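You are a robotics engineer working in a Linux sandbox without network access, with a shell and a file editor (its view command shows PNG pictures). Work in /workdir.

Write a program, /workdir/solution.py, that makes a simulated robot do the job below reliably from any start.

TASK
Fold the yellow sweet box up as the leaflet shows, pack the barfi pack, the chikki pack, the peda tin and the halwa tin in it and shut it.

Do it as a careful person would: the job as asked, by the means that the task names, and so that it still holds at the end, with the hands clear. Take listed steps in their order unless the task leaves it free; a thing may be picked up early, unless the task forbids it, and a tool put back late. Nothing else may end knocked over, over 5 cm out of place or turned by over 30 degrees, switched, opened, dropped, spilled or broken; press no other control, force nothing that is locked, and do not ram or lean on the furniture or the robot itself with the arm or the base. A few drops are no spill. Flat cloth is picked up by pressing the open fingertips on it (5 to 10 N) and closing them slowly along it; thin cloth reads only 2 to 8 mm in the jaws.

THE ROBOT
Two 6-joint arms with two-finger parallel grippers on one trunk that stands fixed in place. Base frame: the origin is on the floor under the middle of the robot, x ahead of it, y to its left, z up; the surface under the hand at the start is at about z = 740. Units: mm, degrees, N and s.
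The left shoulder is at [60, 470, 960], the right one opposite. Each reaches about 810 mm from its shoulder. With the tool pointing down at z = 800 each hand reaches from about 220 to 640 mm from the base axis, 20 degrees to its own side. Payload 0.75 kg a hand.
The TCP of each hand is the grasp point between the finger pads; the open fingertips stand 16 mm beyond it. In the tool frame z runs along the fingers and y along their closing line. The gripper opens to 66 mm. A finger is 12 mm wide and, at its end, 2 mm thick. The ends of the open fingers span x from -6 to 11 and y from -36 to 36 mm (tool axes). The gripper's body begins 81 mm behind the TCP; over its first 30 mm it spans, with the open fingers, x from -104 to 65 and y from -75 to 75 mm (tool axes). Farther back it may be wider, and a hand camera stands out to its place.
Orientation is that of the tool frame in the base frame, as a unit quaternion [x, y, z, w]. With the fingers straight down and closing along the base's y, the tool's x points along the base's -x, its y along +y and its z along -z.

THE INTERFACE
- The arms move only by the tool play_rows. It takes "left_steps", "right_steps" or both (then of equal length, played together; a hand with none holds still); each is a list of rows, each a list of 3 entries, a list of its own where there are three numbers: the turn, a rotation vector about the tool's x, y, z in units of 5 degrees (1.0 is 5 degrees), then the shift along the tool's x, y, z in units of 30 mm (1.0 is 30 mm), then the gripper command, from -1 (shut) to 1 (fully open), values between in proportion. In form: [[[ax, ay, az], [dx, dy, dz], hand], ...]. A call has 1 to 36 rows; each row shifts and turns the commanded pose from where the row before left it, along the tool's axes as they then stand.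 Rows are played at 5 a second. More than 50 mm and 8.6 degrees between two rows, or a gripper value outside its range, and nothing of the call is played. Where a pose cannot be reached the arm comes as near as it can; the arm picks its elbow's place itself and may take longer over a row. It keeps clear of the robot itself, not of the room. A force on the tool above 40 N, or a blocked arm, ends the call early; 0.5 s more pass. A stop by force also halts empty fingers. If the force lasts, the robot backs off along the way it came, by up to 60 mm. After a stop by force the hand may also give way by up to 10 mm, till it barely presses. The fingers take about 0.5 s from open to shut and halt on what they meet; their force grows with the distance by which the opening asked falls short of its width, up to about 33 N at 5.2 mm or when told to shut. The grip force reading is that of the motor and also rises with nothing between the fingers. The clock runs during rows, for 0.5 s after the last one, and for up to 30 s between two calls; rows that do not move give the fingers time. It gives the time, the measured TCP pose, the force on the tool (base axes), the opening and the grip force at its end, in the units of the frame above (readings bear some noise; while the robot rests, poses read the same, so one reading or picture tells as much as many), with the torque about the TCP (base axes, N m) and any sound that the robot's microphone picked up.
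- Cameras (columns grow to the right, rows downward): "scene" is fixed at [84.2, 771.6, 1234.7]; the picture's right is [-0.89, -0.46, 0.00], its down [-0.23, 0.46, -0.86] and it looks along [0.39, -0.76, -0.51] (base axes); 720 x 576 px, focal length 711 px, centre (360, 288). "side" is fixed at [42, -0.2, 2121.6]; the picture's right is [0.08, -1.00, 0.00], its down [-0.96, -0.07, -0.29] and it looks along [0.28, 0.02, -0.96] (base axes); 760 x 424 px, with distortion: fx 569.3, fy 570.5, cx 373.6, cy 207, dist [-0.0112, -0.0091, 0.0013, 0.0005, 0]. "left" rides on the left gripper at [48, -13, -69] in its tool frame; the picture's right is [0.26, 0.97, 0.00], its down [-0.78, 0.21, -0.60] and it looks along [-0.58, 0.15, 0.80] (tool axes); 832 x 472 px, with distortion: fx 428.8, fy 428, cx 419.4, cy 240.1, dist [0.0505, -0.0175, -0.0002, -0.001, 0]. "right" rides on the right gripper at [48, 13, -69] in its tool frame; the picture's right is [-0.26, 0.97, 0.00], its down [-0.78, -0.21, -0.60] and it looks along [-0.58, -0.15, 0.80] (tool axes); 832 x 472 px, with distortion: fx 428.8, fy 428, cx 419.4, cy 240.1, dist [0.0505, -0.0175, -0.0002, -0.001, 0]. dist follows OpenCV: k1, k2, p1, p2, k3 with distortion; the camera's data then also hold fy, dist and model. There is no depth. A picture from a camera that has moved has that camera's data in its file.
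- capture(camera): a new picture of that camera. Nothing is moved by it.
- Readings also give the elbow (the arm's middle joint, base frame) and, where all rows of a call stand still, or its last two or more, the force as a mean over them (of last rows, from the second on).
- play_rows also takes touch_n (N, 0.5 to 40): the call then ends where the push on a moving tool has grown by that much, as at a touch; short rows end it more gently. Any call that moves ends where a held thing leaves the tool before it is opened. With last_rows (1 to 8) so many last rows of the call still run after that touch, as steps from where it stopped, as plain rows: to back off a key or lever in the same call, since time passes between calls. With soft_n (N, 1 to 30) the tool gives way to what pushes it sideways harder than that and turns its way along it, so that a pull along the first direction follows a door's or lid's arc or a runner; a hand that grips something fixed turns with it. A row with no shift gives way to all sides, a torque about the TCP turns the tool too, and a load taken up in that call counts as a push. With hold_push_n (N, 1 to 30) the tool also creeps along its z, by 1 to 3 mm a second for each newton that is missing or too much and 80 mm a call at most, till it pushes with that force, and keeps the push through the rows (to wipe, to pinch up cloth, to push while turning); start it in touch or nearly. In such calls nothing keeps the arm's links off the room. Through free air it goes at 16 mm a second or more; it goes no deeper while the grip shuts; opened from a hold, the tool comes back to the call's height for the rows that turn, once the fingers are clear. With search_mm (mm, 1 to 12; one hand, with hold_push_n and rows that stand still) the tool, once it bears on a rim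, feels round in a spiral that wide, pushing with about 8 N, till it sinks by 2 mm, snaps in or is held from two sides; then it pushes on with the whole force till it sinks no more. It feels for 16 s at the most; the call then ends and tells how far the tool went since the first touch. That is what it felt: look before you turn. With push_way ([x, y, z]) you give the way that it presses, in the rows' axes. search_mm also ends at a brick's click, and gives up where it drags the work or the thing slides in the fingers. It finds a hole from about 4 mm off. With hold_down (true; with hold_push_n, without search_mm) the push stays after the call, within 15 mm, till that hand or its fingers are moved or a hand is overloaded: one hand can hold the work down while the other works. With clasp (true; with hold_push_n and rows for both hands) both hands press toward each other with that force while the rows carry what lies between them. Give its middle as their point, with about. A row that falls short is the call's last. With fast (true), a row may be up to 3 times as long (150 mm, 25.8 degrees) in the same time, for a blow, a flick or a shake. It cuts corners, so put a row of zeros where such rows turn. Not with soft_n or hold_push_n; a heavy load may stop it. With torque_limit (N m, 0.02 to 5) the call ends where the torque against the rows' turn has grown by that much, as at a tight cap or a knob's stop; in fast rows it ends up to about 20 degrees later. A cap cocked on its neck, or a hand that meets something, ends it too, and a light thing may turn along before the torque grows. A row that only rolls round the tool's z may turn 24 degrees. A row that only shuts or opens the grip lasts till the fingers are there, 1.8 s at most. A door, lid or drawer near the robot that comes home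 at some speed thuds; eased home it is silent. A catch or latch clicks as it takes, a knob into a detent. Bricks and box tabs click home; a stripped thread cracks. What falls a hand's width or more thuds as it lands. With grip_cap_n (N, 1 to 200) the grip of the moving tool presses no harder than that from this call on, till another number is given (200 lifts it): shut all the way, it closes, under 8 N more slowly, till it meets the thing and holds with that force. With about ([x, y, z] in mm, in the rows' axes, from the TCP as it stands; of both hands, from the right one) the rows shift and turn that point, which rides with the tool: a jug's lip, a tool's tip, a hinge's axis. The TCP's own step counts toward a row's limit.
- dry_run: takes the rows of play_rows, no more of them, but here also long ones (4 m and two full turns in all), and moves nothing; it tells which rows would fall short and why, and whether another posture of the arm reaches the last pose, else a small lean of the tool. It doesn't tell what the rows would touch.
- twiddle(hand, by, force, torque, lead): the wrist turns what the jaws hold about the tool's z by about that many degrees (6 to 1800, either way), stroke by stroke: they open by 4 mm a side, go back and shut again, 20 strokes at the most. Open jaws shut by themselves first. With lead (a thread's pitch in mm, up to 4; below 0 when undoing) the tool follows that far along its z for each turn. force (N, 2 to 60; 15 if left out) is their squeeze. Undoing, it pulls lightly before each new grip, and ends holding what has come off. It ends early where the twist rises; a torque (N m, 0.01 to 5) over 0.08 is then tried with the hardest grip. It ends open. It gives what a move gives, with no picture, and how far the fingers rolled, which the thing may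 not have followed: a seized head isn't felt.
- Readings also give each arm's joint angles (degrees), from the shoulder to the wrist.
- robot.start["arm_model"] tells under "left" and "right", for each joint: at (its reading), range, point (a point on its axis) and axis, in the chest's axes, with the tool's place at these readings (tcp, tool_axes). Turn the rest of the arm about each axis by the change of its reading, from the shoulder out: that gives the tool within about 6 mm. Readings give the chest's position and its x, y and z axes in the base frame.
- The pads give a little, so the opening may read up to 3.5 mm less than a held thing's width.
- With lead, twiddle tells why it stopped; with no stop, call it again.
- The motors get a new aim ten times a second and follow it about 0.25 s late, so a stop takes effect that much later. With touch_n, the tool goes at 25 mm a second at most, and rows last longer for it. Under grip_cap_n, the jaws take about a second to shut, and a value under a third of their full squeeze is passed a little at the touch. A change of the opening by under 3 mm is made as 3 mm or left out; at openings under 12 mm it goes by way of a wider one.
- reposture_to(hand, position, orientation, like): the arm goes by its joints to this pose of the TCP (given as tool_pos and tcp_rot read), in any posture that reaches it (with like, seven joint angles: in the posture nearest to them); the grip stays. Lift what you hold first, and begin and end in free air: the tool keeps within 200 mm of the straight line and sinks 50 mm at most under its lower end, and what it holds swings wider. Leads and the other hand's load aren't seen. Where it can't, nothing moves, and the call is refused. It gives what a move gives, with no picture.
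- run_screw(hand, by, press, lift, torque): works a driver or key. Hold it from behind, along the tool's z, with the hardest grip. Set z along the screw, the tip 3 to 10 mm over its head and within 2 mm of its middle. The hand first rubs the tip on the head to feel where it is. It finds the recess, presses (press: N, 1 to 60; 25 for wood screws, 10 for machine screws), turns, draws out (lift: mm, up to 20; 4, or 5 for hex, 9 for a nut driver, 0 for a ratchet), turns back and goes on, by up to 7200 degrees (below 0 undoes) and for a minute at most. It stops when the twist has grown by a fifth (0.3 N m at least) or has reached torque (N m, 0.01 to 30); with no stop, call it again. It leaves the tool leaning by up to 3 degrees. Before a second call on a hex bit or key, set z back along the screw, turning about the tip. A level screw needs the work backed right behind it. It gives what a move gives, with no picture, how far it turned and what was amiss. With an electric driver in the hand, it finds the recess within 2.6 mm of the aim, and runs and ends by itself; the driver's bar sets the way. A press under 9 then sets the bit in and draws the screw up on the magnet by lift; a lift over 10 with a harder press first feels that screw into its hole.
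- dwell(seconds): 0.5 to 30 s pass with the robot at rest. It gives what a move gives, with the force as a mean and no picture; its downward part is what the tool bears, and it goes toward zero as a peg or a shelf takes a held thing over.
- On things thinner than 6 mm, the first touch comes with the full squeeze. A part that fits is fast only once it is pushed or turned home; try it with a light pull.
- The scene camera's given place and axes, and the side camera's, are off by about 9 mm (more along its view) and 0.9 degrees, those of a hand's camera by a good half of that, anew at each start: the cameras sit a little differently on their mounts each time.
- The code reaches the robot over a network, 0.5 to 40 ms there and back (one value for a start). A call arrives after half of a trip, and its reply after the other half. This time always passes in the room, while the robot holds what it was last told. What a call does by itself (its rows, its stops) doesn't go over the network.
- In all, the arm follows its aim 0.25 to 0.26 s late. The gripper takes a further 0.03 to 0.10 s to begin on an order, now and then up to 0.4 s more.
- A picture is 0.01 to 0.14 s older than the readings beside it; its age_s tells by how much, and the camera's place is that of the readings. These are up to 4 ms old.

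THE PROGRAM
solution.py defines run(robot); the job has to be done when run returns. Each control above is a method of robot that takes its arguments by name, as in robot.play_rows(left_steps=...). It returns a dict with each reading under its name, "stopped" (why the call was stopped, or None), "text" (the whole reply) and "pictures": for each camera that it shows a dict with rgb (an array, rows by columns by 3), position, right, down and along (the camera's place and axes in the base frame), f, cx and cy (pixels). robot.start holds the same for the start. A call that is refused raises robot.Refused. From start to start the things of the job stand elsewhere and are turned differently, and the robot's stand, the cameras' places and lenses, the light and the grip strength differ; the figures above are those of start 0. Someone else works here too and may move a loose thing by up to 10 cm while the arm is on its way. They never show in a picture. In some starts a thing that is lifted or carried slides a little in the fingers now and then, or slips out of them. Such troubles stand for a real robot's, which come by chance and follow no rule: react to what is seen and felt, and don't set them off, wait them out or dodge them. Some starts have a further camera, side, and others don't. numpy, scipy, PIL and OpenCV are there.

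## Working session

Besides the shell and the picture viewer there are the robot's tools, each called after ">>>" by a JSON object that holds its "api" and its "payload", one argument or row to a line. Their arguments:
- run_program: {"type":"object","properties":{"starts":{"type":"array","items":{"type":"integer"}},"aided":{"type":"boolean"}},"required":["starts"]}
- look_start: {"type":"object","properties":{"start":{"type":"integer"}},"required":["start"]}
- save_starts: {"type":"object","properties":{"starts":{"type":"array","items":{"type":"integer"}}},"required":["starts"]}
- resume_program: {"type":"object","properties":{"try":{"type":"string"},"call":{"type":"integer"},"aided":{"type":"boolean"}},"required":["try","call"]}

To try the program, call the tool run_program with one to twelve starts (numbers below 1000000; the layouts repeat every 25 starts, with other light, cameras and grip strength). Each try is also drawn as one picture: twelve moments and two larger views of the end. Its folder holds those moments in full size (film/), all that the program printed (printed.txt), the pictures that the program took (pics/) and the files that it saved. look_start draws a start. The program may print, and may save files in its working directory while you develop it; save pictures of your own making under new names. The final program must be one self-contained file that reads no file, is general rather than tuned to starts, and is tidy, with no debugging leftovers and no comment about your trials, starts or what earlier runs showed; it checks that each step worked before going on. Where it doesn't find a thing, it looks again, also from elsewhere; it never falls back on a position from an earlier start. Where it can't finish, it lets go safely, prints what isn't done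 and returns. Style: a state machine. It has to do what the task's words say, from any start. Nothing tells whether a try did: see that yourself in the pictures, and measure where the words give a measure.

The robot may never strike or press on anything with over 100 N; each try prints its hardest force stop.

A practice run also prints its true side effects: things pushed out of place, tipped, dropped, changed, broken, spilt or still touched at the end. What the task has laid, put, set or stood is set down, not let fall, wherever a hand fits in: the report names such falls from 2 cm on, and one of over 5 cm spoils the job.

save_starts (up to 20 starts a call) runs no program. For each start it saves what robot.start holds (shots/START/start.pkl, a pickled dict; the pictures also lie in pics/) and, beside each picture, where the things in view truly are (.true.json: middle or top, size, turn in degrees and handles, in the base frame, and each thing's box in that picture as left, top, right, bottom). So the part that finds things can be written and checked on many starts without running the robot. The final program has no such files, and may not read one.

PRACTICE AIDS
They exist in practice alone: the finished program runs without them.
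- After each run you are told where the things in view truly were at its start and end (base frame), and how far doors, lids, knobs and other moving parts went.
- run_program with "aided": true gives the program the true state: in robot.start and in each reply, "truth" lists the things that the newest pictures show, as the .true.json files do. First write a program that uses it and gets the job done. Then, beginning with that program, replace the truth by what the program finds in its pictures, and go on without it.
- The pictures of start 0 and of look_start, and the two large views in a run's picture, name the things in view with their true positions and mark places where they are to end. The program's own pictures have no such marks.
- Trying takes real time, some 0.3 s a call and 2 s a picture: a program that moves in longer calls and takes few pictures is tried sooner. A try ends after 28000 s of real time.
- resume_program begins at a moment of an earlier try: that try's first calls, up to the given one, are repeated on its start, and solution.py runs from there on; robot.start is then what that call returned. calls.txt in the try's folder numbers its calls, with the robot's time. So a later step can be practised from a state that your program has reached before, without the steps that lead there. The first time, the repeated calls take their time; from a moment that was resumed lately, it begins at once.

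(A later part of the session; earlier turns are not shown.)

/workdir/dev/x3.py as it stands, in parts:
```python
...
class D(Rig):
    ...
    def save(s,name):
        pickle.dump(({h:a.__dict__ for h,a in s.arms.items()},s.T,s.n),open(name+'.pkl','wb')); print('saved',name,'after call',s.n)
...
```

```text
truly, at the start (base frame, mm): yellow sweet box middle [408.0, -51.0, 741.0], turned -15.0 degrees; barfi pack middle [351.0, -342.0, 751.0], turned -12.0 degrees; yellow sweet box inside top [409.0, -50.0, 743.0], turned -15.0 degrees; chikki pack middle [542.0, -381.0, 750.0], turned -22.0 degrees; peda tin middle [412.0, 337.0, 751.0], turned 67.0 degrees; halwa tin middle [623.0, 347.0, 751.0], turned 53.0 degrees; yellow sweet box left front ear middle [279.0, -117.0, 741.0], turned to -0.0 degrees (shut 90.0, open 0.0); yellow sweet box wall top middle [375.0, -173.0, 741.0], turned to -0.0 degrees (shut 90.0, open 0.0); yellow sweet box inner wall middle [367.0, -200.0, 741.0], turned to -0.0 degrees (shut 90.0, open 0.0); yellow sweet box front wall middle [382.0, -145.0, 741.0], turned to -0.0 degrees (shut 90.0, open 0.0); yellow sweet box left lid wing middle [366.0, 160.0, 741.0], turned to 0.0 degrees (shut 90.0, open 0.0); yellow sweet box left back ear middle [331.0, 70.0, 741.0], turned to 0.0 degrees (shut 90.0, open 0.0); yellow sweet box left side middle [305.0, -23.0, 741.0], turned to -0.0 degrees (shut 90.0, open 0.0); yellow sweet box lid middle [458.0, 131.0, 741.0], turned to 0.0 degrees (shut 90.0, open 0.0); yellow sweet box back wall middle [434.0, 42.0, 741.0], turned to -0.0 degrees (shut 90.0, open 0.0); yellow sweet box right front ear middle [486.0, -174.0, 741.0], turned to -0.0 degrees (shut 90.0, open 0.0)
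truly, at the end (base frame, mm): yellow sweet box middle [378.0, 4.0, 741.0], turned 0.0 degrees; barfi pack middle [414.0, -11.0, 754.0], turned 0.0 degrees; yellow sweet box inside top [378.0, 6.0, 743.0], turned 0.0 degrees; chikki pack middle [341.0, -13.0, 753.0], turned 0.0 degrees; peda tin middle [411.0, 42.0, 754.0], turned 71.0 degrees; halwa tin middle [349.0, 44.0, 754.0], turned 54.0 degrees; yellow sweet box back wall middle [378.0, 77.0, 767.0], turned to 87.6 degrees (shut 90.0, open 0.0); yellow sweet box wall top middle [378.0, -64.0, 793.0], turned to 87.7 degrees (shut 90.0, open 0.0); yellow sweet box right back ear middle [431.0, 73.0, 767.0], turned to 89.5 degrees (shut 90.0, open 0.0); yellow sweet box left back ear middle [325.0, 73.0, 767.0], turned to 89.4 degrees (shut 90.0, open 0.0); yellow sweet box front wall middle [378.0, -68.0, 767.0], turned to 89.5 degrees (shut 90.0, open 0.0); yellow sweet box inner wall middle [378.0, -61.0, 768.0], turned to 91.8 degrees (shut 90.0, open 0.0); yellow sweet box right front ear middle [430.0, -64.0, 767.0], turned to 89.6 degrees (shut 90.0, open 0.0); yellow sweet box left front ear middle [326.0, -64.0, 767.0], turned to 89.6 degrees (shut 90.0, open 0.0); yellow sweet box lid flap middle [378.0, -56.0, 770.0], turned to 86.2 degrees (shut 90.0, open 0.0); yellow sweet box lid middle [378.0, 11.0, 792.0], turned to 93.2 degrees (shut 90.0, open 0.0)
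truly, parts that move: yellow sweet box left front ear turns from 90 (shut) to 0 (open) degrees: -0 at the start, -67.2 to 172 on the way, 89.6 at the end; yellow sweet box wall top turns from 90 (shut) to 0 (open) degrees: -0 at the start, -0 to 93.8 on the way, 87.7 at the end; yellow sweet box inner wall turns from 90 (shut) to 0 (open) degrees: -0 at the start, -0 to 135 on the way, 91.8 at the end; yellow sweet box front wall turns from 90 (shut) to 0 (open) degrees: -0 at the start, -0.2 to 90.6 on the way, 89.5 at the end; yellow sweet box left lid wing turns from 90 (shut) to 0 (open) degrees: 0 at the start, 0 to 165.7 on the way, 96.9 at the end; yellow sweet box left back ear turns from 90 (shut) to 0 (open) degrees: 0 at the start, -67.2 to 169.4 on the way, 89.4 at the end; yellow sweet box left side turns from 90 (shut) to 0 (open) degrees: -0 at the start, -0 to 157.4 on the way, 89.6 at the end; yellow sweet box lid turns from 90 (shut) to 0 (open) degrees: 0 at the start, -0.9 to 93.4 on the way, 93.2 at the end
The box is folded, packed and shut.

start 523: the program ran to its end; ended at 1569 s after 629 calls; force stops 0; side effects: none; picture: runs/169_start523/film.png
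truly, at the start (base frame, mm): yellow sweet box middle [348.0, -36.0, 741.0], turned -27.0 degrees; barfi pack middle [401.0, -352.0, 751.0], turned -51.0 degrees; yellow sweet box inside top [348.0, -34.0, 743.0], turned -27.0 degrees; chikki pack middle [495.0, -313.0, 750.0], turned 141.0 degrees; peda tin middle [483.0, 292.0, 751.0], turned -30.0 degrees; halwa tin middle [294.0, 324.0, 751.0], turned -160.0 degrees; yellow sweet box front wall middle [303.0, -122.0, 741.0], turned to -0.0 degrees (shut 90.0, open 0.0); yellow sweet box wall top middle [290.0, -148.0, 741.0], turned to -0.0 degrees (shut 90.0, open 0.0); yellow sweet box inner wall middle [277.0, -173.0, 741.0], turned to -0.0 degrees (shut 90.0, open 0.0); yellow sweet box right front ear middle [398.0, -171.0, 741.0], turned to -0.0 degrees (shut 90.0, open 0.0); yellow sweet box right side middle [443.0, -84.0, 741.0], turned to -0.0 degrees (shut 90.0, open 0.0); yellow sweet box left back ear middle [297.0, 99.0, 741.0], turned to 0.0 degrees (shut 90.0, open 0.0); yellow sweet box left front ear middle [208.0, -73.0, 741.0], turned to -0.0 degrees (shut 90.0, open 0.0); yellow sweet box back wall middle [392.0, 51.0, 741.0], turned to -0.0 degrees (shut 90.0, open 0.0); yellow sweet box left lid wing middle [350.0, 180.0, 741.0], turned to 0.0 degrees (shut 90.0, open 0.0); yellow sweet box lid middle [434.0, 133.0, 741.0], turned to -0.0 degrees (shut 90.0, open 0.0)
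truly, at the end (base frame, mm): yellow sweet box middle [371.0, 9.0, 741.0], turned 1.0 degrees; barfi pack middle [408.0, -4.0, 754.0], turned 1.0 degrees; yellow sweet box inside top [371.0, 10.0, 743.0], turned 1.0 degrees; chikki pack middle [333.0, -10.0, 753.0], turned -178.0 degrees; halwa tin middle [342.0, 46.0, 754.0], turned -160.0 degrees; yellow sweet box wall top middle [372.0, -60.0, 793.0], turned to 89.5 degrees (shut 90.0, open 0.0); yellow sweet box back wall middle [370.0, 81.0, 767.0], turned to 87.6 degrees (shut 90.0, open 0.0); yellow sweet box right back ear middle [423.0, 78.0, 767.0], turned to 89.6 degrees (shut 90.0, open 0.0); yellow sweet box front wall middle [373.0, -63.0, 767.0], turned to 89.5 degrees (shut 90.0, open 0.0); yellow sweet box left back ear middle [317.0, 76.0, 767.0], turned to 89.5 degrees (shut 90.0, open 0.0); yellow sweet box inner wall middle [372.0, -57.0, 767.0], turned to 90.9 degrees (shut 90.0, open 0.0); yellow sweet box left front ear middle [320.0, -61.0, 767.0], turned to 89.6 degrees (shut 90.0, open 0.0); yellow sweet box lid flap middle [372.0, -52.0, 769.0], turned to 84.8 degrees (shut 90.0, open 0.0); yellow sweet box lid middle [371.0, 16.0, 791.0], turned to 93.6 degrees (shut 90.0, open 0.0); yellow sweet box right lid wing middle [447.0, 15.0, 772.0], turned to 92.6 degrees (shut 90.0, open 0.0); yellow sweet box left lid wing middle [296.0, 12.0, 772.0], turned to 95.3 degrees (shut 90.0, open 0.0)
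truly, parts that move: yellow sweet box front wall turns from 90 (shut) to 0 (open) degrees: -0 at the start, -0.2 to 90.6 on the way, 89.5 at the end; yellow sweet box wall top turns from 90 (shut) to 0 (open) degrees: -0 at the start, -0 to 93.5 on the way, 89.5 at the end; yellow sweet box inner wall turns from 90 (shut) to 0 (open) degrees: -0 at the start, -0 to 134.9 on the way, 90.9 at the end; yellow sweet box right front ear turns from 90 (shut) to 0 (open) degrees: -0 at the start, -74 to 172 on the way, 89.6 at the end; yellow sweet box right side turns from 90 (shut) to 0 (open) degrees: -0 at the start, -0 to 159.6 on the way, 89.6 at the end; yellow sweet box left back ear turns from 90 (shut) to 0 (open) degrees: 0 at the start, -73.9 to 167.6 on the way, 89.5 at the end; yellow sweet box left front ear turns from 90 (shut) to 0 (open) degrees: -0 at the start, -74 to 172 on the way, 89.6 at the end; yellow sweet box back wall turns from 90 (shut) to 0 (open) degrees: -0 at the start, -0.8 to 90.6 on the way, 87.6 at the end
The box is folded, packed and shut.
```

```bash
cd /workdir && cat runs/169_start509/printed.txt | cut -c1-200 && ls runs/169_start509 && ls runs/169_start509/pics | tail -90 | tr '\n' ' ' && cat dev/mk.sh && ls dev /tmp/*.py
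```

```text
Starting the step 'shut' over: stopped in row 2 (right hand): the force on the tool passed its limit at 41 N (the readings are from after the stop); the commanded pose is now the measured one
Starting the step 'shut' over: stopped in row 4 (right hand): the force on the tool passed its limit at 53 N (the readings are from after the stop); the commanded pose is now the measured one
Starting the step 'shut' over: stopped in row 4 (right hand): the force on the tool passed its limit at 57 N (the readings are from after the stop); the commanded pose is now the measured one
Starting the step 'shut' over: stopped in row 4 (right hand): the force on the tool passed its limit at 47 N (the readings are from after the stop); the commanded pose is now the measured one
Starting the step 'shut' over: stopped in row 4 (right hand): the force on the tool passed its limit at 53 N (the readings are from after the stop); the commanded pose is now the measured one
Starting the step 'shut' over: stopped in row 4 (right hand): the force on the tool passed its limit at 46 N (the readings are from after the stop); the commanded pose is now the measured one
Starting the step 'shut' over: stopped in row 4 (right hand): the force on the tool passed its limit at 58 N (the readings are from after the stop); the commanded pose is now the measured one
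Starting the step 'shut' over: stopped in row 4 (right hand): the force on the tool passed its limit at 51 N (the readings are from after the stop); the commanded pose is now the measured one
Starting the step 'shut' over: stopped in row 4 (right hand): the force on the tool passed its limit at 46 N (the readings are from after the stop); the commanded pose is now the measured one
Starting the step 'shut' over: stopped in row 4 (right hand): the force on the tool passed its limit at 46 N (the readings are from after the stop); the commanded pose is now the measured one
Starting the step 'shut' over: stopped in row 4 (right hand): the force on the tool passed its limit at 47 N (the readings are from after the stop); the commanded pose is now the measured one
Starting the step 'shut' over: stopped in row 4 (right hand): the force on the tool passed its limit at 47 N (the readings are from after the stop); the commanded pose is now the measured one
Starting the step 'shut' over: stopped in row 4 (right hand): the force on the tool passed its limit at 47 N (the readings are from after the stop); the commanded pose is now the measured one
Starting the step 'shut' over: stopped in row 4 (right hand): the force on the tool passed its limit at 44 N (the readings are from after the stop); the commanded pose is now the measured one
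Starting the step 'shut' over: stopped in row 4 (right hand): the force on the tool passed its limit at 48 N (the readings are from after the stop); the commanded pose is now the measured one
Starting the step 'shut' over: stopped in row 4 (right hand): the force on the tool passed its limit at 48 N (the readings are from after the stop); the commanded pose is now the measured one
Stopped in the step 'shut': could not bring the box to its place of work.
Not packed: nothing. The box is not shut.
calls.txt
film
film.png
pics
printed.txt
solution.py
756_left.json 756_left.png 757_right.json 757_right.png 758_scene.json 758_scene.png 760_left.json 760_left.png 761_right.json 761_right.png 762_scene.json 762_scene.png 772_left.json 772_left.png 773_right.json 773_right.png 774_scene.json 774_scene.png 776_left.json 776_left.png 777_right.json 777_right.png 778_scene.json 778_scene.png 788_left.json 788_left.png 789_right.json 789_right.png 790_scene.json 790_scene.png 792_left.json 792_left.png 793_right.json 793_right.png 794_scene.json 794_scene.png 804_left.json 804_left.png 805_right.json 805_right.png 806_scene.json 806_scene.png 816_left.json 816_left.png 817_right.json 817_right.png 818_scene.json 818_scene.png 828_left.json 828_left.png 829_right.json 829_right.png 830_scene.json 830_scene.png 840_left.json 840_left.png 841_right.json 841_right.png 842_scene.json 842_scene.png 844_left.json 844_left.png 845_right.json 845_right.png 846_scene.json 846_scene.png 856_left.json 856_left.png 857_right.json 857_right.png 858_scene.json 858_scene.png 860_left.json 860_left.png 861_right.json 861_right.png 862_scene.json 862_scene.png 872_left.json 872_left.png 873_right.json 873_right.png 874_scene.json 874_scene.png 876_left.json 876_left.png 877_right.json 877_right.png 878_scene.json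 878_scene.png #!/bin/sh
# mk.sh "python lines to append"  -> dev build
cd /workdir && (cat src/*.py dev/x4.py; printf '%s\n' "$1") > solution.py && python3 -m py_compile solution.py
/tmp/bench.py
/tmp/col.py
/tmp/dev_build.py
/tmp/ears.py
/tmp/exp1.py
/tmp/f.py
/tmp/f_dbg.py
/tmp/f_keep.py
/tmp/fin.py
/tmp/geo.py
/tmp/h.py
/tmp/idx.py
/tmp/inb.py
/tmp/lf.py
/tmp/looks.py
/tmp/p1.py
/tmp/p2.py
/tmp/probe.py
/tmp/pv.py
/tmp/r1.py
/tmp/setdown.py
/tmp/sh.py
/tmp/sheet.py
/tmp/sol.py
/tmp/solution_153.py
/tmp/solution_167.py
/tmp/t.py
/tmp/t1.py
/tmp/t10.py
/tmp/t11.py
/tmp/t2.py
/tmp/t20.py
/tmp/t21.py
/tmp/t22.py
/tmp/t23.py
/tmp/t3.py
/tmp/t4.py
/tmp/t5.py
/tmp/t6.py
/tmp/t7.py
/tmp/t8.py
/tmp/t9.py
/tmp/tops.py

dev:
ag.py
base0.py
cam0.py
e0.py
e1.py
e10.py
e11.py
e12.py
e13.py
e14.py
e15.py
e16.py
e17.py
e18.py
e19.py
e2.py
e20.py
e21.py
e22.py
e23.py
e24.py
e25.py
e26.py
e27.py
e28.py
e29.py
e3.py
e30.py
e31.py
e4.py
e40.py
e41.py
e42.py
e43.py
e44.py
e45.py
e46.py
e47.py
e48.py
e49.py
e5.py
e50.py
e51.py
e6.py
e7.py
e8.py
e9.py
fit0.py
g.py
jfit.py
k0.py
kin.py
lay.py
lib.py
lk.py
mk.sh
mock.py
mont.py
ov.py
p1.py
p2.py
peers.py
r2.py
r3.py
r4.py
r5.py
r6.py
reach.py
scan.py
scan2.py
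t5.py
tab.py
truth.py
x2.py
x3.py
x4.py
x_motion.py
```

View /workdir/runs/169_start509/film.png

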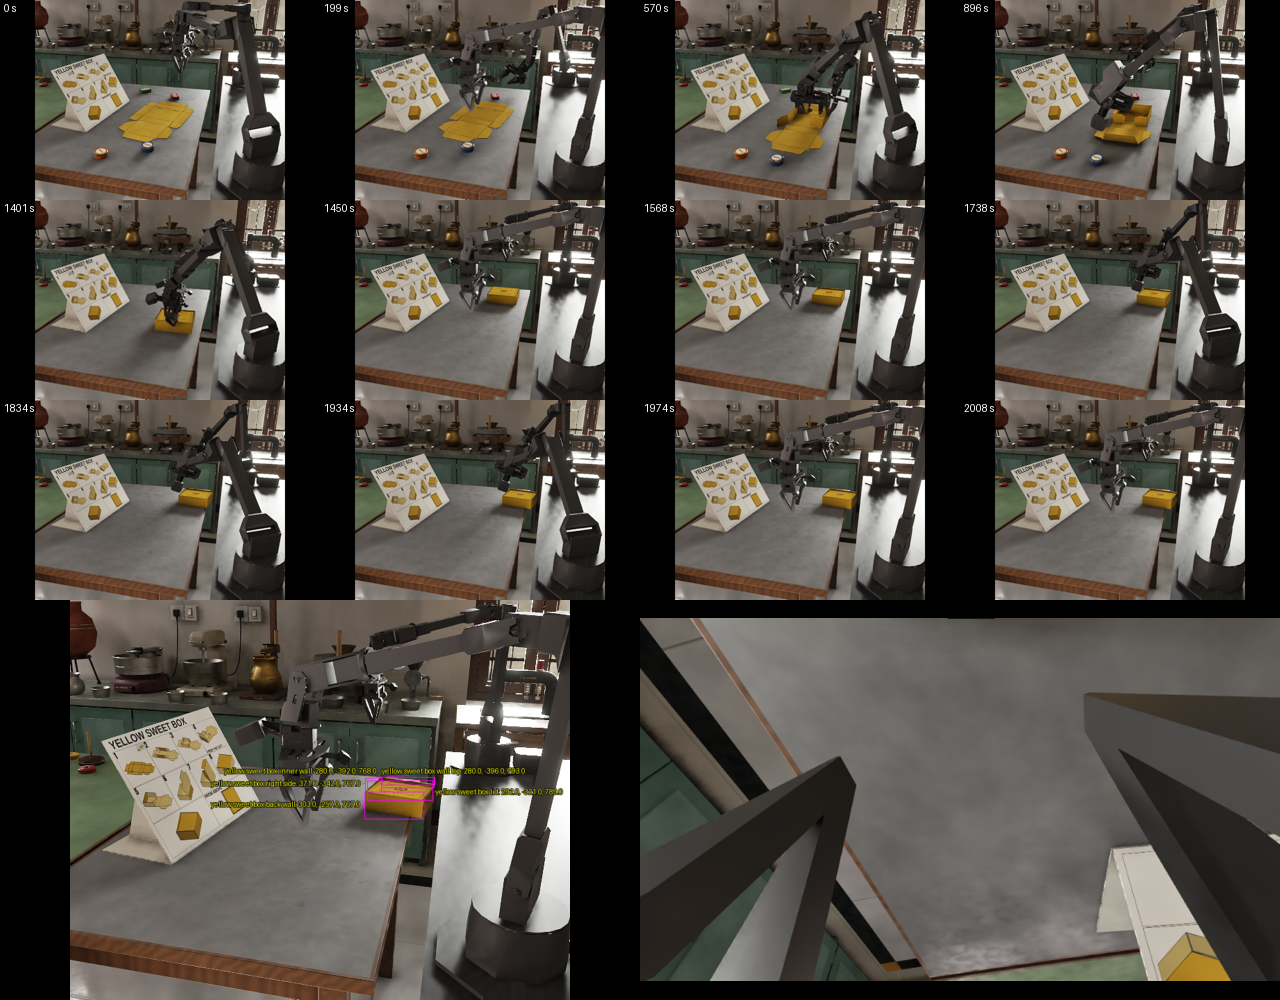

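```bash
cd /workdir && awk '{print}' runs/169_start509/calls.txt | sed -n 540,600p | cut -c1-220; ls runs/169_start509/pics/*.png | sed 's/.*\///' | awk -F_ '$1>520 && $1<660' | tr '\n' ' '; cat dev/x4.py | head -80; cat /tmp/sheet.py
```

```text
540 1355.6 s play_rows
541 1357.5 s play_rows
542 1365.2 s play_rows
543 1368.3 s play_rows
544 1371.0 s play_rows
545 1372.1 s play_rows
546 1376.2 s play_rows
547 1377.2 s play_rows
548 1378.1 s play_rows
549 1381.4 s play_rows
550 1383.1 s play_rows
551 1384.0 s play_rows
552 1384.9 s play_rows
553 1387.8 s play_rows
554 1390.3 s play_rows
555 1392.0 s play_rows
556 1400.5 s dwell
557 1402.8 s play_rows
558 1405.4 s play_rows
559 1410.9 s dwell
560 1412.2 s play_rows
561 1413.7 s play_rows
562 1417.6 s play_rows
563 1417.6 s capture
564 1417.7 s capture
565 1417.7 s capture
566 1423.6 s play_rows
567 1423.6 s capture
568 1423.7 s capture
569 1423.7 s capture
570 1429.8 s play_rows
571 1429.8 s capture
572 1429.8 s capture
573 1429.9 s capture
574 1436.1 s play_rows
575 1436.1 s capture
576 1436.2 s capture
577 1436.2 s capture
578 1438.6 s play_rows
579 1443.8 s play_rows
580 1443.8 s capture
581 1443.8 s capture
582 1443.8 s capture
583 1450.3 s play_rows
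584 1450.3 s capture
585 1450.3 s capture
586 1450.4 s capture
587 1455.3 s play_rows
588 1458.2 s play_rows
589 1459.1 s play_rows
590 1460.0 s play_rows
591 1460.7 s reposture_to
592 1463.8 s play_rows
593 1465.9 s play_rows
594 1469.4 s play_rows
595 1470.2 s reposture_to
596 1471.3 s play_rows
597 1479.1 s play_rows
598 1481.2 s play_rows
599 1481.3 s capture
600 1481.3 s capture
521_right.png 522_scene.png 525_right.png 528_left.png 534_left.png 545_left.png 546_right.png 547_scene.png 551_left.png 556_left.png 561_left.png 572_left.png 573_right.png 574_scene.png 577_left.png 607_left.png 608_right.png 609_scene.png 611_left.png 612_right.png 613_scene.png 615_left.png 616_right.png 617_scene.png 619_left.png 620_right.png 621_scene.png 624_left.png 625_right.png 626_scene.png 628_left.png 629_right.png 630_scene.png 643_left.png 644_right.png 645_scene.png 648_left.png 649_right.png 650_scene.png 

# ================================================================ DEV ONLY
import pickle, sys, os, io, time, traceback
np.set_printoptions(precision=1, suppress=True, linewidth=220)
def mock(): return 'MOCK' in globals()
say=print
def print(*a):
    if mock() or globals().get('LOUD'): say(*a)
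    else:
        t=' '.join(map(str,a))
        if t.startswith(('! T','DONE','until')) or 'stopped' in t or 'reach' in t: say(t[:100])
    if not mock():
        with open('trace.txt','a') as f: say(*a,file=f)
TN={'front':'front wall','top':'wall top','inner':'inner wall','back':'back wall','lid':'lid','flap':'lid flap'}
def truth_name(n,ls):
    if n in TN: return TN[n]
    side,part=n.split(' ',1); return ('right ' if (side=='far')==(ls>0) else 'left ')+part.replace('wing','lid wing')
AB=lambda n:''.join(w[0] for w in n.split()) if ' ' in n else n[:2]
class Proxy:
    def __init__(s,robot): s.r=robot; s.start=robot.start; s.Refused=robot.Refused; s.n=0; s.T={}; s.fresh=set(); s.take(robot.start); s.pics=[]
    def take(s,r):
        for t in r.get('truth',[]):
            n=t['name'].replace('yellow sweet box','').strip() or 'box'; s.T[n]=t; s.fresh.add(n)
    def __getattr__(s,name):
        def call(**k):
            r=getattr(s.r,name)(**k); s.n+=1; s.take(r)
            extra=[l for l in r.get('text','').split('\n') if l and not l.startswith(('left_','right_','time_s','chest','truth','stops so far','left joints','right joints'))] if name!='capture' else []
            fr=[f.name for f in traceback.extract_stack()[-9:-1] if f.name not in ('play','move','go','run','work','call','note')][-3:]
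            if not mock():
                if extra: print(s.n,fr[-1],'>>',' | '.join(e[:110] for e in extra))
                with open('log.txt','a') as f: f.write('%d %s %s %s\n'%(s.n,name[:4],'.'.join(fr),' '.join('%s F%s w%.0f g%.0f'%(h[0],np.round(r[h+'_wrist_force']).astype(int),r[h+'_width'],r[h+'_gripper_force']) for h in HANDS) if name!='capture' else k))
            return r
        return call
_play=Rig.play
def play(s,steps,free=False,**o):
    d=zmin=mg=xmin=lf=bx=1e9
    for i in range(max(len(p) for p in steps.values())):
        T={}
        for h,a in s.arms.items():
            q,op,_=steps[h][min(i,len(steps[h])-1)] if h in steps else (a.aim,a.opening,0)
            T[h]=Spot(*a.tip(q),op); mg=min(mg,joint_room(q))
        for h,g in (HANDS,HANDS[::-1]):
            X=T[h].points(); d=min(d,T[g].distance(X)); zmin=min(zmin,X[48:,2].min()-TABLE); xmin=min(xmin,X[:,0].min())
            if JOB.porter and len(JOB.porter.leaflet): lf=min(lf,T[h].distance(JOB.porter.leaflet))
    if d<6 or zmin<8 or mg<-4.5 or xmin<170 or lf<10: print('  !call %d hands %.0f table %.0f margin %.0f x %.0f leaflet %.0f'%(s.robot.n+1,d,zmin,mg,xmin,lf),*[f.name for f in traceback.extract_stack()[-6:-1] if f.name not in ('move','go')][-3:])
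    try: _play(s,steps,free and not mock(),**o)
    finally:
        if mock():
            for h in steps: s.arms[h].q=s.arms[h].aim.copy(); s.arms[h].width=max(9,s.arms[h].opening)
            s.clicks=2
        else:
            with open('log.txt','a') as f: f.write('      '+' '.join('%s e%s'%(h[0],((s.actual(h).tip-Spot(*s.arms[h].tip(steps[h][-1][0]),0).tip)@(JOB.hands.frame.axes if JOB.hands else np.eye(3))).round(1)) for h in steps)+'\n')
Rig.play=play
def snapshot(job):
    rig=job.rig
    return dict(arms={h:dict(a.__dict__) for h,a in rig.arms.items()},clicks=rig.clicks,eyes={k:v for k,v in job.eyes.__dict__.items() if k!='rig'},
        frame=job.hands and (*job.hands.frame.origin[:2],job.hands.frame.yaw,job.hands.frame.lid_side),angles=job.hands and dict(job.hands.angles),porter=job.porter and job.porter.leaflet,
        sweets=[(w.place,w.yaw,w.packed) for w in job.sweets],tries=dict(job.tries),doubts=dict(job.doubts),fold_to=dict(job.fold_to),locked=job.locked,table_ends=job.table_ends,state=job.state.__name__,n=rig.robot.n,T=rig.robot.T)
def restore(job,d):
    for h in HANDS: job.rig.arms[h].__dict__.update(d['arms'][h])
    job.rig.clicks=d['clicks']; job.eyes.__dict__.update(d['eyes']); job.rig.robot.n=d['n']; job.rig.robot.T=dict(d['T'],**job.rig.robot.T)
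    if d['frame']: job.hands=Hands(job.rig,Frame(*d['frame'])); job.hands.angles=d['angles']; job.last_seen=dict(d['angles'])
    if d['porter'] is not None: job.porter=Porter(job.hands,job.eyes,job.sweets,d['porter'])
    for w,x in zip(job.sweets,d['sweets']): w.place,w.yaw,w.packed=x
    job.tries=Counter(d['tries']); job.doubts=d['doubts']; job.fold_to=d['fold_to']; job.locked=d.get('locked',()); job.table_ends=d.get('table_ends',{-1:350,1:350}); job.state=getattr(job,d['state'])
def true_frame(T,ls):
    b=T['box']; return Frame(b['centre'][0],b['centre'][1],b['yaw'] if ls>0 else wrap(b['yaw']+180),ls)
class Done(Exception): pass
class Dev(Job):
    shown={}
    def __setattr__(s,k,v):
        s.__dict__[k]=v
        if k=='state' and v and 'locked' in s.__dict__ and not mock():
            pickle.dump(snapshot(s),open('st%03d.pkl'%s.rig.robot.n,'wb'))
            if v.__name__!=s.shown.get('state'): s.shown['state']=v.__name__; print(s.rig.robot.n,'==',v.__name__,'t=%.0f'%s.rig.reply['time_s'])
        if k=='state' and v and v.__name__==globals().get('UNTIL'): raise Done
    def fit(s,views):
        h=s.hands; before=dict(frame=(*h.frame.origin[:2],h.frame.yaw,h.frame.lid_side),angles=dict(h.angles),doubts=dict(s.doubts),last_seen=dict(s.last_seen),locked=s.locked)
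        fit=Job.fit(s,views); f,a=fit.box(); R=s.rig.robot; T=R.T; out=[]
import sys,glob,re,os
from PIL import Image, ImageDraw
import numpy as np, cv2
runs=sys.argv[1:]
W,H=250,200
o=Image.new('RGB',(W*5,H*2*((len(runs)+4)//5)))
for k,r in enumerate(runs):
    sc=sorted(glob.glob(r+'/pics/*_scene.png'),key=lambda f:int(os.path.basename(f).split('_')[0]))
    nums=[int(os.path.basename(f).split('_')[0]) for f in sc]
    def pic(n,which):
        return Image.open(glob.glob('%s/pics/%03d_*.png'%(r,n-which))[0]).convert('RGB')
    which=1 if int(r.split('start')[1])%25 not in (1,13,17,19,22) else 2
    def reds(im):
        h=cv2.cvtColor(np.array(im),cv2.COLOR_RGB2HSV)[100:330,280:560]
        return ((h[...,0]>45)&(h[...,0]<80)&(h[...,1]>90)).sum()
    pre=next(n for n in nums[::-1][1:] if reds(pic(n,which))>300) if any(reds(pic(n,which))>300 for n in nums[::-1][1:4]) else nums[-2]
    for j,n in enumerate((pre,nums[-1])):
        im=pic(n,which).crop((232,20,632,340)).resize((W,H))
        ImageDraw.Draw(im).text((3,3),'%s #%d'%(r.split('start')[1],n),fill='white')
        o.paste(im,(W*(k%5),H*(2*(k//5)+j)))
o.save('v/chk.png')
```

```bash
cd /workdir && sed -n 1232,1242p solution.py; cat runs/169_start507/printed.txt | cut -c1-160; grep -n -i "stop" runs/169_start507/calls.txt | cut -c1-200
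```

```text
        away = Spot(last.tip + 50 * UP, spot(pose, 55, 40).tool, 40)
        rig.go(hand, last, last, away, Spot(away.tip + frame.axes @ (0, 130, 0), spot(pose, 20, 40).tool, 40), grip_cap_n=200)

    def on_wall(self, y, z, force=0, lean=48, opening=0):
        """The front hand's spot at the front wall's top."""
        return self.frame.spot((0, y, z), (0, -lean, 180), opening, (0, 0, -force))

    def steady(self):
        """Keep the box in its place with the front hand on the front wall."""
        self.approach(self.front, self.on_wall(-125, 66))
        self.rig.go(self.front, self.on_wall(-66, 62), free=True)
Starting the step 'fold sides' over: stopped in row 9 (left hand): the force on the tool passed its limit at 40 N (the readings are from after the stop); the co
Starting the step 'shut' over: stopped in row 6 (right hand): the force on the tool passed its limit at 40 N (the readings are from after the stop); the command
Starting the step 'shut' over: stopped in row 2 (left hand): the force on the tool passed its limit at 40 N (the readings are from after the stop); the commande
The box is folded, packed and shut.
```

```bash
cd /workdir && python3 - <<'E'
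from PIL import Image, ImageDraw
r='runs/169_start509/pics/'
sets=[(572,573,574),(607,608,609),(611,612,613),(615,616,617),(619,620,621),(624,625,626)]
W,H=400,230
o=Image.new('RGB',(W*3,H*len(sets)))
import glob
for j,s in enumerate(sets):
    for i,n in enumerate(s):
        im=Image.open(glob.glob(r+'%03d_*.png'%n)[0]).convert('RGB')
        if i==2: im=im.crop((100,150,720,506))
        im=im.resize((W,H)); ImageDraw.Draw(im).text((3,3),str(n),fill='white')
        o.paste(im,(W*i,H*j))
o.save('v/a.png')
E
sed -n 80,140p dev/x4.py; sed -n 505,545p runs/169_start509/calls.txt | tr '\n' ';'; ls runs/169_start509/film
```

```text
        fit=Job.fit(s,views); f,a=fit.box(); R=s.rig.robot; T=R.T; out=[]
        pickle.dump(dict(before,views=[v.raw for v in views],T=T,fresh=R.fresh),open('look%03d.pkl'%R.n,'wb'))
        for n in CREASES:
            t=T.get(truth_name(n,f.lid_side),{}).get('now') if truth_name(n,f.lid_side) in R.fresh else None
            if abs(a[n]-s.shown.get(n,0))>3 or (t is not None and abs(a[n]-t)>3 and abs(a[n]-t-s.shown.get(n+'e',0))>2):
                s.shown[n]=a[n]; out.append('%s=%.0f'%(AB(n),a[n])+('' if t is None else '(%.0f)'%t)); s.shown[n+'e']=0 if t is None else a[n]-t
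        e=''
        if 'box' in T: g=true_frame(T,f.lid_side); e='e%.1f,%.1f,%.1f'%(*(f.origin-g.origin)[:2],f.yaw-g.yaw)+(' tilt%d'%T['box']['tilt'] if T['box']['tilt'] else '')
        print(R.n,'look %.2f [%.0f %.0f %.0f]'%(fit.agreement,*f.origin[:2],f.yaw),e,*out); R.fresh=set()
        if globals().get('STRICT',1) and (fit.agreement<0.5 or T.get('box',{}).get('tilt',0)>8): raise Done
        return fit
    def recover(s,n):
        Job.recover(s,n); s.state=s.state
    def peer(s,sweet,place,distance):
        F=Job.peer(s,sweet,place,distance); t=s.rig.robot.T.get(sweet.name)
        pickle.dump(dict(view=LAST[0],name=sweet.name,T=s.rig.robot.T),open('peer%03d.pkl'%s.rig.robot.n,'wb'))
        print(s.rig.robot.n,'peer',sweet.name[:5],place.round(),*['%.1f:%s'%(m,x.round()) for m,x in F[:2]],*(['e',F[0][1][:2]-t['centre'][:2],'' if sweet.round else round(wrap(2*(F[0][1][2]-t['yaw']))/2),'z',t['centre'][2]-740,'t',t['tilt']] if F and t else []))
        return F
_st=Porter.offset
def still(s,hand,sweet):
    F=sweet.finds(s.eyes.take(hand)); pickle.dump(dict(view=LAST[0],name=sweet.name,T=s.rig.robot.T),open('peer%03d.pkl'%s.rig.robot.n,'wb'))
    print(s.rig.robot.n,'above',sweet.name[:5],*['%.1f:%s %.0f'%(m,x[:2]-sweet.place,wrap(2*(x[2]-sweet.yaw))/2) for m,x in F[:2]]); return _st(s,hand,sweet)
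Porter.offset=still
_init=Stopped.__init__
def sinit(s,*a):
    _init(s,*a)
    if not a[0].startswith(('stopped','a pose')): print(JOB.rig.robot.n,'stopped:',a[0])
Stopped.__init__=sinit
LAST=[None]
_view=Eyes.view
def view(s,name,picture,doubt):
    v=_view(s,name,picture,doubt); p=dict(picture,rgb=cv2.imencode('.png',picture['rgb'])[1]); v.raw=LAST[0]=(p,v.position,v.axes,doubt,np.packbits(v.hidden)); return v
Eyes.view=view
class Mocked(Job):
    def fit(s,views):
        class F:
            agreement=1
            def box(_): return s.hands.frame,s.hands.angles
        s.rig.clicks=1; return F()
    def peer(s,sweet,place,distance):
        sweet.finds=lambda *a:[(0,np.r_[sweet.place,sweet.yaw])]; return Job.peer(s,sweet,place,distance)
    def find_blank(s):
        s.stand_aside(HANDS); T=s.rig.robot.T; s.hands=Hands(s.rig,true_frame(T,1 if abs(T['box']['yaw'])<90 else -1)); s.eyes.take=lambda *a:None
        for w in s.sweets: w.place,w.yaw=np.array(T[w.name]['centre'][:2]),T[w.name]['yaw']
        for h in HANDS:
            for spot in s.eyes.survey(h,s.hands.frame,14): s.rig.travel({h:spot})
            s.stand_aside([h])
        p=s.rig.robot.start['pictures']['scene']; s.porter=Porter(s.hands,s.eyes,s.sweets,find_leaflet(View(p,np.array(p['position'],float),camera_axes(p),(1,1)))); s.porter.holds=lambda *a:True; s.porter.offset=lambda *a:np.zeros(3); s.porter.release=lambda w,spot,r=s.porter.release:(setattr(s.rig.arms[w.held_by],'width',w.width),r(w,spot))
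        return s.view_sweets
    def put_by(s,w): a=w.place; Job.put_by(s,w); print('pick put_by',s.state.__name__,w.name,a,w.place,'intr',s.intrusions(w,[a,w.place]))
def run(robot):
    global JOB
    if 'RESUME' in globals() and not mock(): Eyes.__init__=lambda s,rig:setattr(s,'rig',rig)
    JOB=job=(Mocked if mock() else Dev)(Proxy(robot))
    if 'RESUME' in globals() and not mock(): restore(job,min((pickle.load(open(f if f[0]=='/' else '/workdir/runs/%s/st%03d.pkl'%(f.split(':')[0],int(f.split(':')[1])),'rb')) for f in RESUME.split()),key=lambda d:sum(np.abs(d['arms'][h]['q']-job.rig.arms[h].q).sum() for h in HANDS)))
    if 'prepare' in globals(): prepare(job)
    try: job.work(); print('DONE',job.rig.robot.n,'t=%.0f'%job.rig.reply['time_s'],{k:v for k,v in job.tries.items() if v>1})
    except Done: print('until',job.rig.robot.n)
    except Trouble as t: print('! TROUBLE',t); job.withdraw()
def tr(job,*names,cams=('scene','left','right')):
    R=job.rig.robot; R.fresh=set(); N=[truth_name(n,job.hands.frame.lid_side) for n in names]
505 1260.2 s capture;506 1268.2 s play_rows;507 1270.7 s play_rows;508 1272.0 s play_rows;509 1272.0 s capture;510 1273.6 s play_rows;511 1281.5 s play_rows;512 1283.8 s play_rows;513 1285.3 s play_rows;514 1285.3 s capture;515 1289.9 s play_rows;516 1291.6 s play_rows;517 1298.5 s play_rows;518 1300.7 s play_rows;519 1300.7 s capture;520 1303.0 s play_rows;521 1305.3 s play_rows;522 1312.5 s play_rows;523 1314.1 s play_rows;524 1315.2 s play_rows;525 1316.9 s play_rows;526 1319.8 s play_rows;527 1321.9 s play_rows;528 1329.6 s play_rows;529 1329.6 s capture;530 1329.7 s capture;531 1329.7 s capture;532 1337.5 s play_rows;533 1338.9 s play_rows;534 1338.9 s capture;535 1342.3 s play_rows;536 1344.1 s play_rows;537 1345.4 s play_rows;538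 1346.9 s play_rows;539 1348.4 s play_rows;540 1355.6 s play_rows;541 1357.5 s play_rows;542 1365.2 s play_rows;543 1368.3 s play_rows;544 1371.0 s play_rows;545 1372.1 s play_rows;00_0s.png
01_199s.png
02_570s.png
03_896s.png
04_1401s.png
05_1450s.png
06_1568s.png
07_1738s.png
08_1834s.png
09_1934s.png
10_1974s.png
11_2008s.png
```

View /workdir/v/a.png

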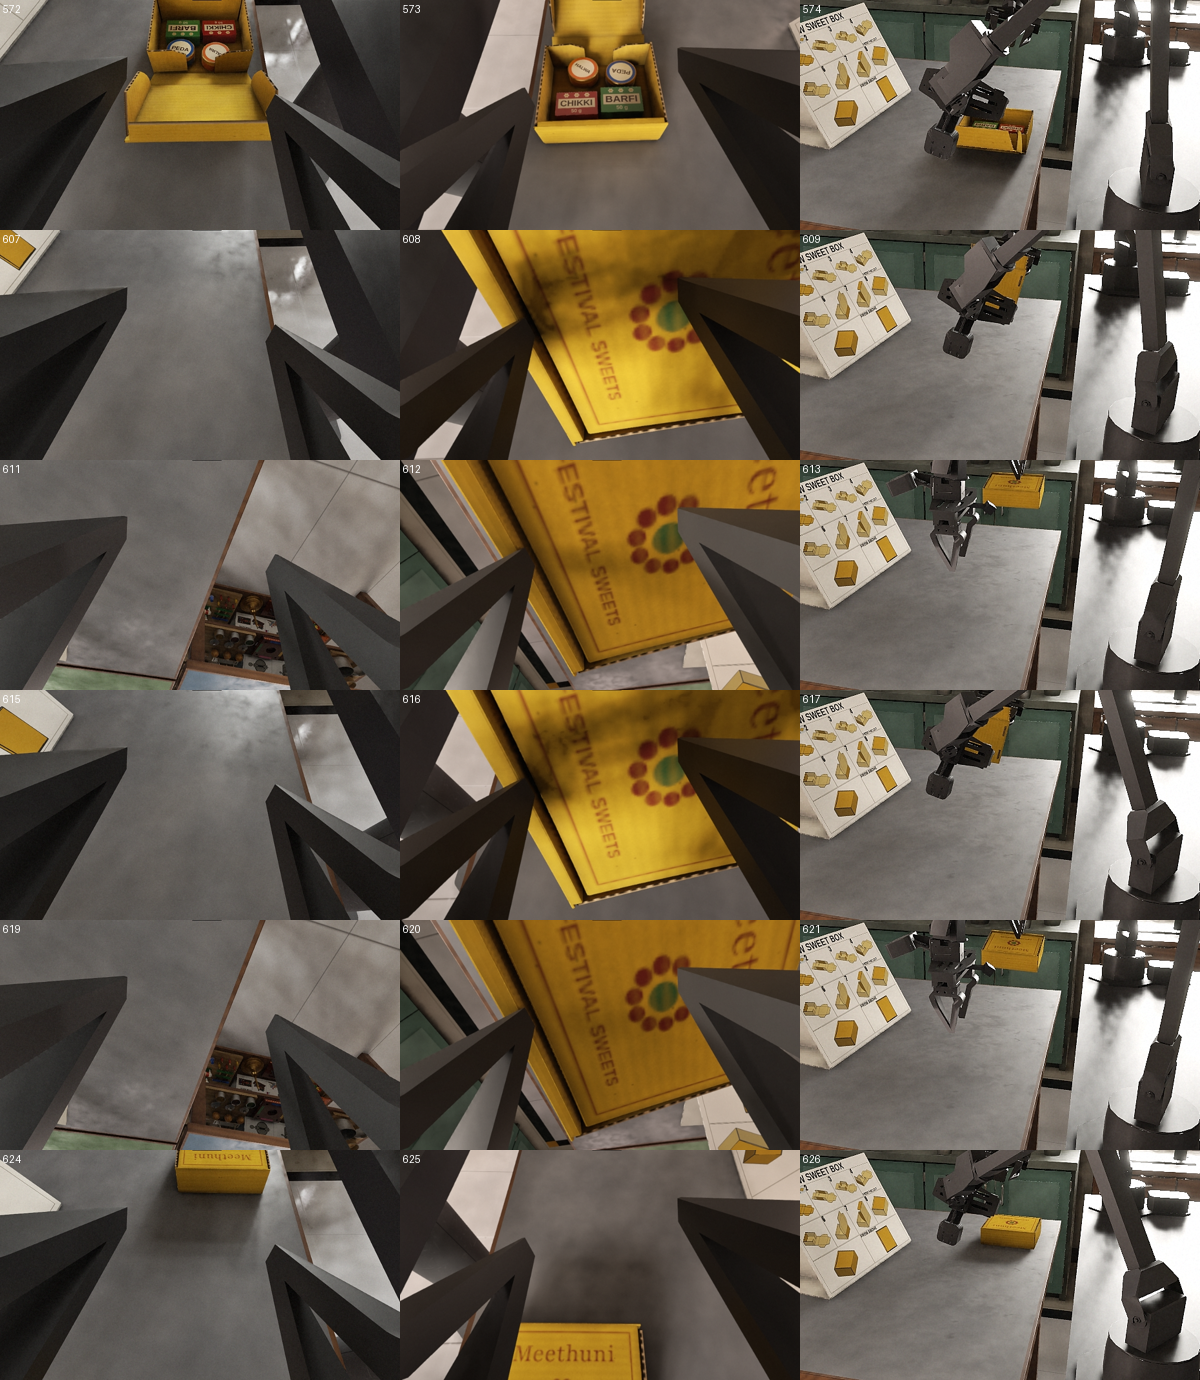

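```bash
cd /workdir && sed -n 140,170p dev/x4.py; cat dev/mock.py | head -60; cat runs/168_start406/trace.txt | tail -40 | cut -c1-200; grep -n -B14 -A3 "fold.fold\|fold$" runs/168_start406/log.txt | sed -n 1,70p | cut -c1-160
```

```text
    R=job.rig.robot; R.fresh=set(); N=[truth_name(n,job.hands.frame.lid_side) for n in names]
    for cam in cams:
        R.capture(camera=cam)
        if all(n in R.fresh for n in N): break
    return ' '.join('%s=%.0f%s'%(AB(a),R.T[n]['now'],'' if n in R.fresh else '?') for a,n in zip(names,N))
def once(job,f):
    def exp():
        try: f()
        except Stopped as e: say('STOP',str(e)[:80])
    job.state=exp
"""Offline stand-in that only follows rows; used to check reach and clearance before a real try."""
import sys, pickle, json, glob, numpy as np, os
from scipy.spatial.transform import Rotation as Rot
class Mock:
    class Refused(Exception): pass
    def __init__(s,st,G):
        s.G=G; s.start=pickle.load(open(f'/workdir/shots/{st}/start.pkl','rb')); T={}
        for f in glob.glob(f'/workdir/shots/{st}/pics/*.true.json'):
            for t in json.load(open(f))['things']: T[t['name']]=t
        s.start['truth']=list(T.values()); s.r=dict(s.start)
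        s.cmd={h:(np.array(s.r[h+'_tool_pos']),Rot.from_quat(s.r[h+'_tcp_rot']).as_matrix()) for h in('left','right')}
    def play_rows(s,left_steps=None,right_steps=None,**kw):
        s.r=dict(s.r,text='',truth=[],stopped=None)
        for h,rows in (('left',left_steps),('right',right_steps)):
            p,R=s.cmd[h]
            for a,d,g in rows or []:
                if np.linalg.norm(a)*5>8.6 and not (np.linalg.norm(a[:2])<1e-3) or np.linalg.norm(d)*30>50: print('ROW TOO LONG',h,a,d)
                p=p+R@np.array(d)*30; R=R@Rot.from_rotvec(np.radians(a)*5).as_matrix(); s.r[h+'_width']=33*(g+1)
            s.cmd[h]=p,R; q=s.G['inverse'](h,p-199.7*R[:,2],R)
            s.r[h+'_tool_pos']=p; s.r[h+'_tcp_rot']=Rot.from_matrix(R).as_quat(); s.r[h+'_joint angles']=np.insert(q,2,0)
        return s.r
    def reposture_to(s,**k): return s.r
    def dwell(s,seconds): return s.r
    def capture(s,camera): return {'truth':[],'pictures':{}}
if __name__=='__main__':
    os.chdir('/tmp'); G={}; exec(open('/workdir/solution.py').read(),G); G['MOCK']=True; G['run'](Mock(int(sys.argv[1]),G))
4 == calibrate t=8
69 == find_sweets t=172
70 == view_sweets t=172
72 peer barfi [ 432. -434.] 0.5:[ 433. -437.    4.] e [ 1.5 -2.5] -1 z 11.0 t 0
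74 peer chikk [ 328. -332.] 0.4:[ 327. -335.   67.] e [ 1.4 -0.9] -1 z 10.0 t 0
79 peer peda  [456. -95.]
81 peer peda  [340. 360.] 0.5:[368. 345. -11.] e [ 7.5 -2.4]  z 11.0 t 0
83 peer peda  [368. 345.] 0.7:[368. 344.   5.] e [ 7.8 -2.8]  z 11.0 t 0
85 peer halwa [340. 244.] 0.8:[342. 251.   7.] 10.5:[261. 324.   2.] e [ 7.6 -2.4]  z 11.0 t 0
90 look 0.89 [456 -95 28] e3.9,-4.9,-0.2
90 == fold_sides t=210
92 peer halwa [342. 251.] 0.8:[342. 251.  38.] 10.1:[262. 329.  83.] e [ 8.3 -2.2]  z 11.0 t 0
95 above halwa 0.9:[-1.9 -2.4] -37
105 peer halwa [455. 338.] 0.8:[460. 342.  26.] 11.2:[ 403.  442. -245.] e [ 8.8 -2.4]  z 11.0 t 0
110 look 0.90 [456 -95 28] e4.0,-5.0,-0.2
120 look 0.92 [409 -35 7] e4.2,-4.3,-0.2
130 look 0.92 [402 -36 4] e3.5,-3.8,-0.3
144 look 0.91 [403 -36 4] e3.8,-3.6,-0.2 to=10(2) in=8(18)
158 look 0.91 [403 -35 4] e3.9,-4.5,-0.2 ns=21(21)
173 look 0.90 [401 -36 3] e4.2,-4.6,-1.0 fs=15(14)
188 fold >> stopped in row 9 (left hand): the force on the tool passed its limit at 40 N (the readings are from after the 
Starting the step 'fold sides' over: stopped in row 9 (left hand): the force on the tool passed its limit at 40 N (the readings are from after the stop); the commanded pose is now the measured one
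201 look 0.91 [385 -35 -4] e4.5,-3.9,-0.5 fs=68(70) ns=93(92) nfe=-39(-37) nbe=-37(-37)
217 look 0.93 [381 -34 -5] e4.4,-3.5,-0.2 fs=92(92) ffe=-37(-36) fbe=-36(-36)
227 look 0.91 [388 -25 -2] e4.3,-3.7,-0.4
227 == fold_ears t=542
244 look 0.89 [390 -22 -4] e4.0,-4.3,-0.5 fs=88(88) ffe=103(87)
259 look 0.92 [395 -20 -3] e4.3,-3.9,-0.5 ffe=107(87) ns=88(87) nfe=91(90)
275 look 0.89 [397 -22 -4] e4.2,-4.1,-0.8 ffe=125(86) nfe=100(89) nbe=77(91)
292 look 0.88 [397 -24 -2] e4.4,-3.7,-0.4 ffe=136(86) fbe=112(93) nfe=104(89)
292 == roll_front t=717
305 seat >> stopped in row 1 (right hand): the held thing left the tool; the commanded pose is now the measured one
308 seat >> heard: click, click | stopped in row 3 (right hand): the held thing left the tool; the commanded pose is now the measured one
323 look 0.91 [401 -20 -3] e4.5,-2.7,-0.5 fr=90(89) to=92(92) in=96(87) ffe=84(90) fbe=92(93) nfe=88(90) nbe=86(90)
328 == fold_back t=798
until 328
272-      r e[-0.3  0.1 -1.3] l e[-0.   0.3  0.8]
273-171 capt prised.look.take {'camera': 'left'}
274-172 capt prised.look.take {'camera': 'right'}
275-173 capt prised.look.take {'camera': 'scene'}
276-174 play hold.approach.travel l F[-3  4  1] w0 g26 r F[ 7  0 -3] w66 g0
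277-      l e[0.8 0.1 1. ]
278-175 play fold_sides.hold.approach l F[-5  5  2] w0 g26 r F[ 5  0 -2] w66 g0
279-      l e[ 1.3 -0.7  0.6]
280-176 play fold_sides.hold l F[ 2 -4 18] w0 g26 r F[ 6  1 -1] w66 g0
281-      l e[ 1.1 -2.   0.9]
282-177 play push_up.approach.travel l F[ 2 -4 18] w0 g26 r F[-4 -6  2] w66 g0
283-      r e[ 0.2 -2.8 -1.3]
284-178 play fold.push_up.approach l F[ 2 -3 18] w0 g26 r F[1 2 3] w66 g0
285-      r e[-0.4 -1.9 -0.5]
286:179 play fold.fold.push_up l F[ 2 -2 17] w0 g26 r F[ -7 -12   8] w66 g0
287-      r e[-1.7 -3.  -1.4]
288:180 play fold.fold.push_up l F[ 2 -2 19] w0 g26 r F[-3 -1 -7] w50 g1
289-      r e[-1.9  2.4 -1.2]
290:181 play fold_sides.fold.fold l F[ 2 -4 19] w0 g26 r F[-9 -8 22] w20 g1
291-      r e[1.2 1.9 7.2]
292:182 dwel fold.fold.wait l F[ 3 -2 19] w0 g25 r F[-4 -2 11] w20 g0
293:183 play fold_sides.fold.fold l F[ 2 -2 21] w0 g26 r F[ 0  0 -6] w48 g0
294-      r e[-0.3 -0.9 -1. ]
295-184 play push_up.approach.travel l F[ 3 -2 20] w0 g26 r F[-15 -10   0] w66 g0
296-      r e[1.  0.2 2.1]
297-185 play fold.push_up.approach l F[ 2 -2 20] w0 g26 r F[-6 -3  3] w66 g0
298-      r e[-1.8 -1.  -1.4]
299:186 play fold.fold.push_up l F[ 2 -4 19] w0 g26 r F[-11  -9   7] w66 g0
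300-      r e[ 3.  -2.3  1.2]
301:187 play fold.fold.push_up l F[ 1 -1 21] w0 g26 r F[16  9 -4] w50 g2
302-      r e[ 2.4 -2.2  1.8]
303:188 play fold_sides.fold.fold l F[-3  3  1] w0 g1 r F[10  6  1] w20 g0
304-      r e[ 8.5 -4.7 13. ]
305-189 play recover.withdraw.let_go l F[-3  3  0] w0 g0 r F[ 0  0 -4] w65 g0
306-      r e[-5.9  0.6 -4.4]
--
323-199 capt recover.look.take {'camera': 'left'}
324-200 capt recover.look.take {'camera': 'right'}
325-201 capt recover.look.take {'camera': 'scene'}
326-202 play hold.approach.travel l F[-6  6  1] w0 g26 r F[0 0 2] w65 g0
327-      l e[1.2 0.1 1.1]
328-203 play fold_sides.hold.approach l F[-3  3  3] w0 g26 r F[0 0 2] w65 g0
329-      l e[ 1.6 -2.5  2.4]
330-204 play fold_sides.hold l F[ 3 -5 18] w0 g26 r F[-1  1  2] w65 g0
331-      l e[ 0.1 -1.4  1.1]
332-205 play push_up.approach.travel l F[ 3 -4 20] w0 g25 r F[-12  -9   0] w65 g0
333-206 play push_up.approach.travel l F[ 4 -4 19] w0 g26 r F[-11  -9   1] w65 g0
334-      r e[-0.3  0.7 -0.3]
335-207 play fold.push_up.approach l F[ 2 -4 18] w0 g26 r F[1 2 3] w65 g0
336-      r e[-0.4  2.   1.7]
337:208 play fold.fold.push_up l F[ 3 -4 18] w0 g26 r F[13 11 -4] w50 g0
338-      r e[-3.2  0.7 -4.4]
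339:209 play fold_sides.fold.fold l F[ 3 -5 19] w0 g26 r F[ 6  2 22] w19 g0
340-      r e[ 4.2 -1.9  6.3]
341:210 dwel fold.fold.wait l F[ 0 -3 21] w0 g26 r F[ 3  1 15] w20 g0
342:211 play fold_sides.fold.fold l F[ 1 -2 22] w0 g26 r F[ 0 -1 -6] w48 g0
343-      r e[-0.2 -0.  -2.4]
344-212 play look.part.rise l F[ 3 -3 -5] w0 g26 r F[ 1  2 -5] w48 g0
345-      l e[ 1.4 -2.2 -1.3] r e[-0.2 -0.1 -3.6]
```

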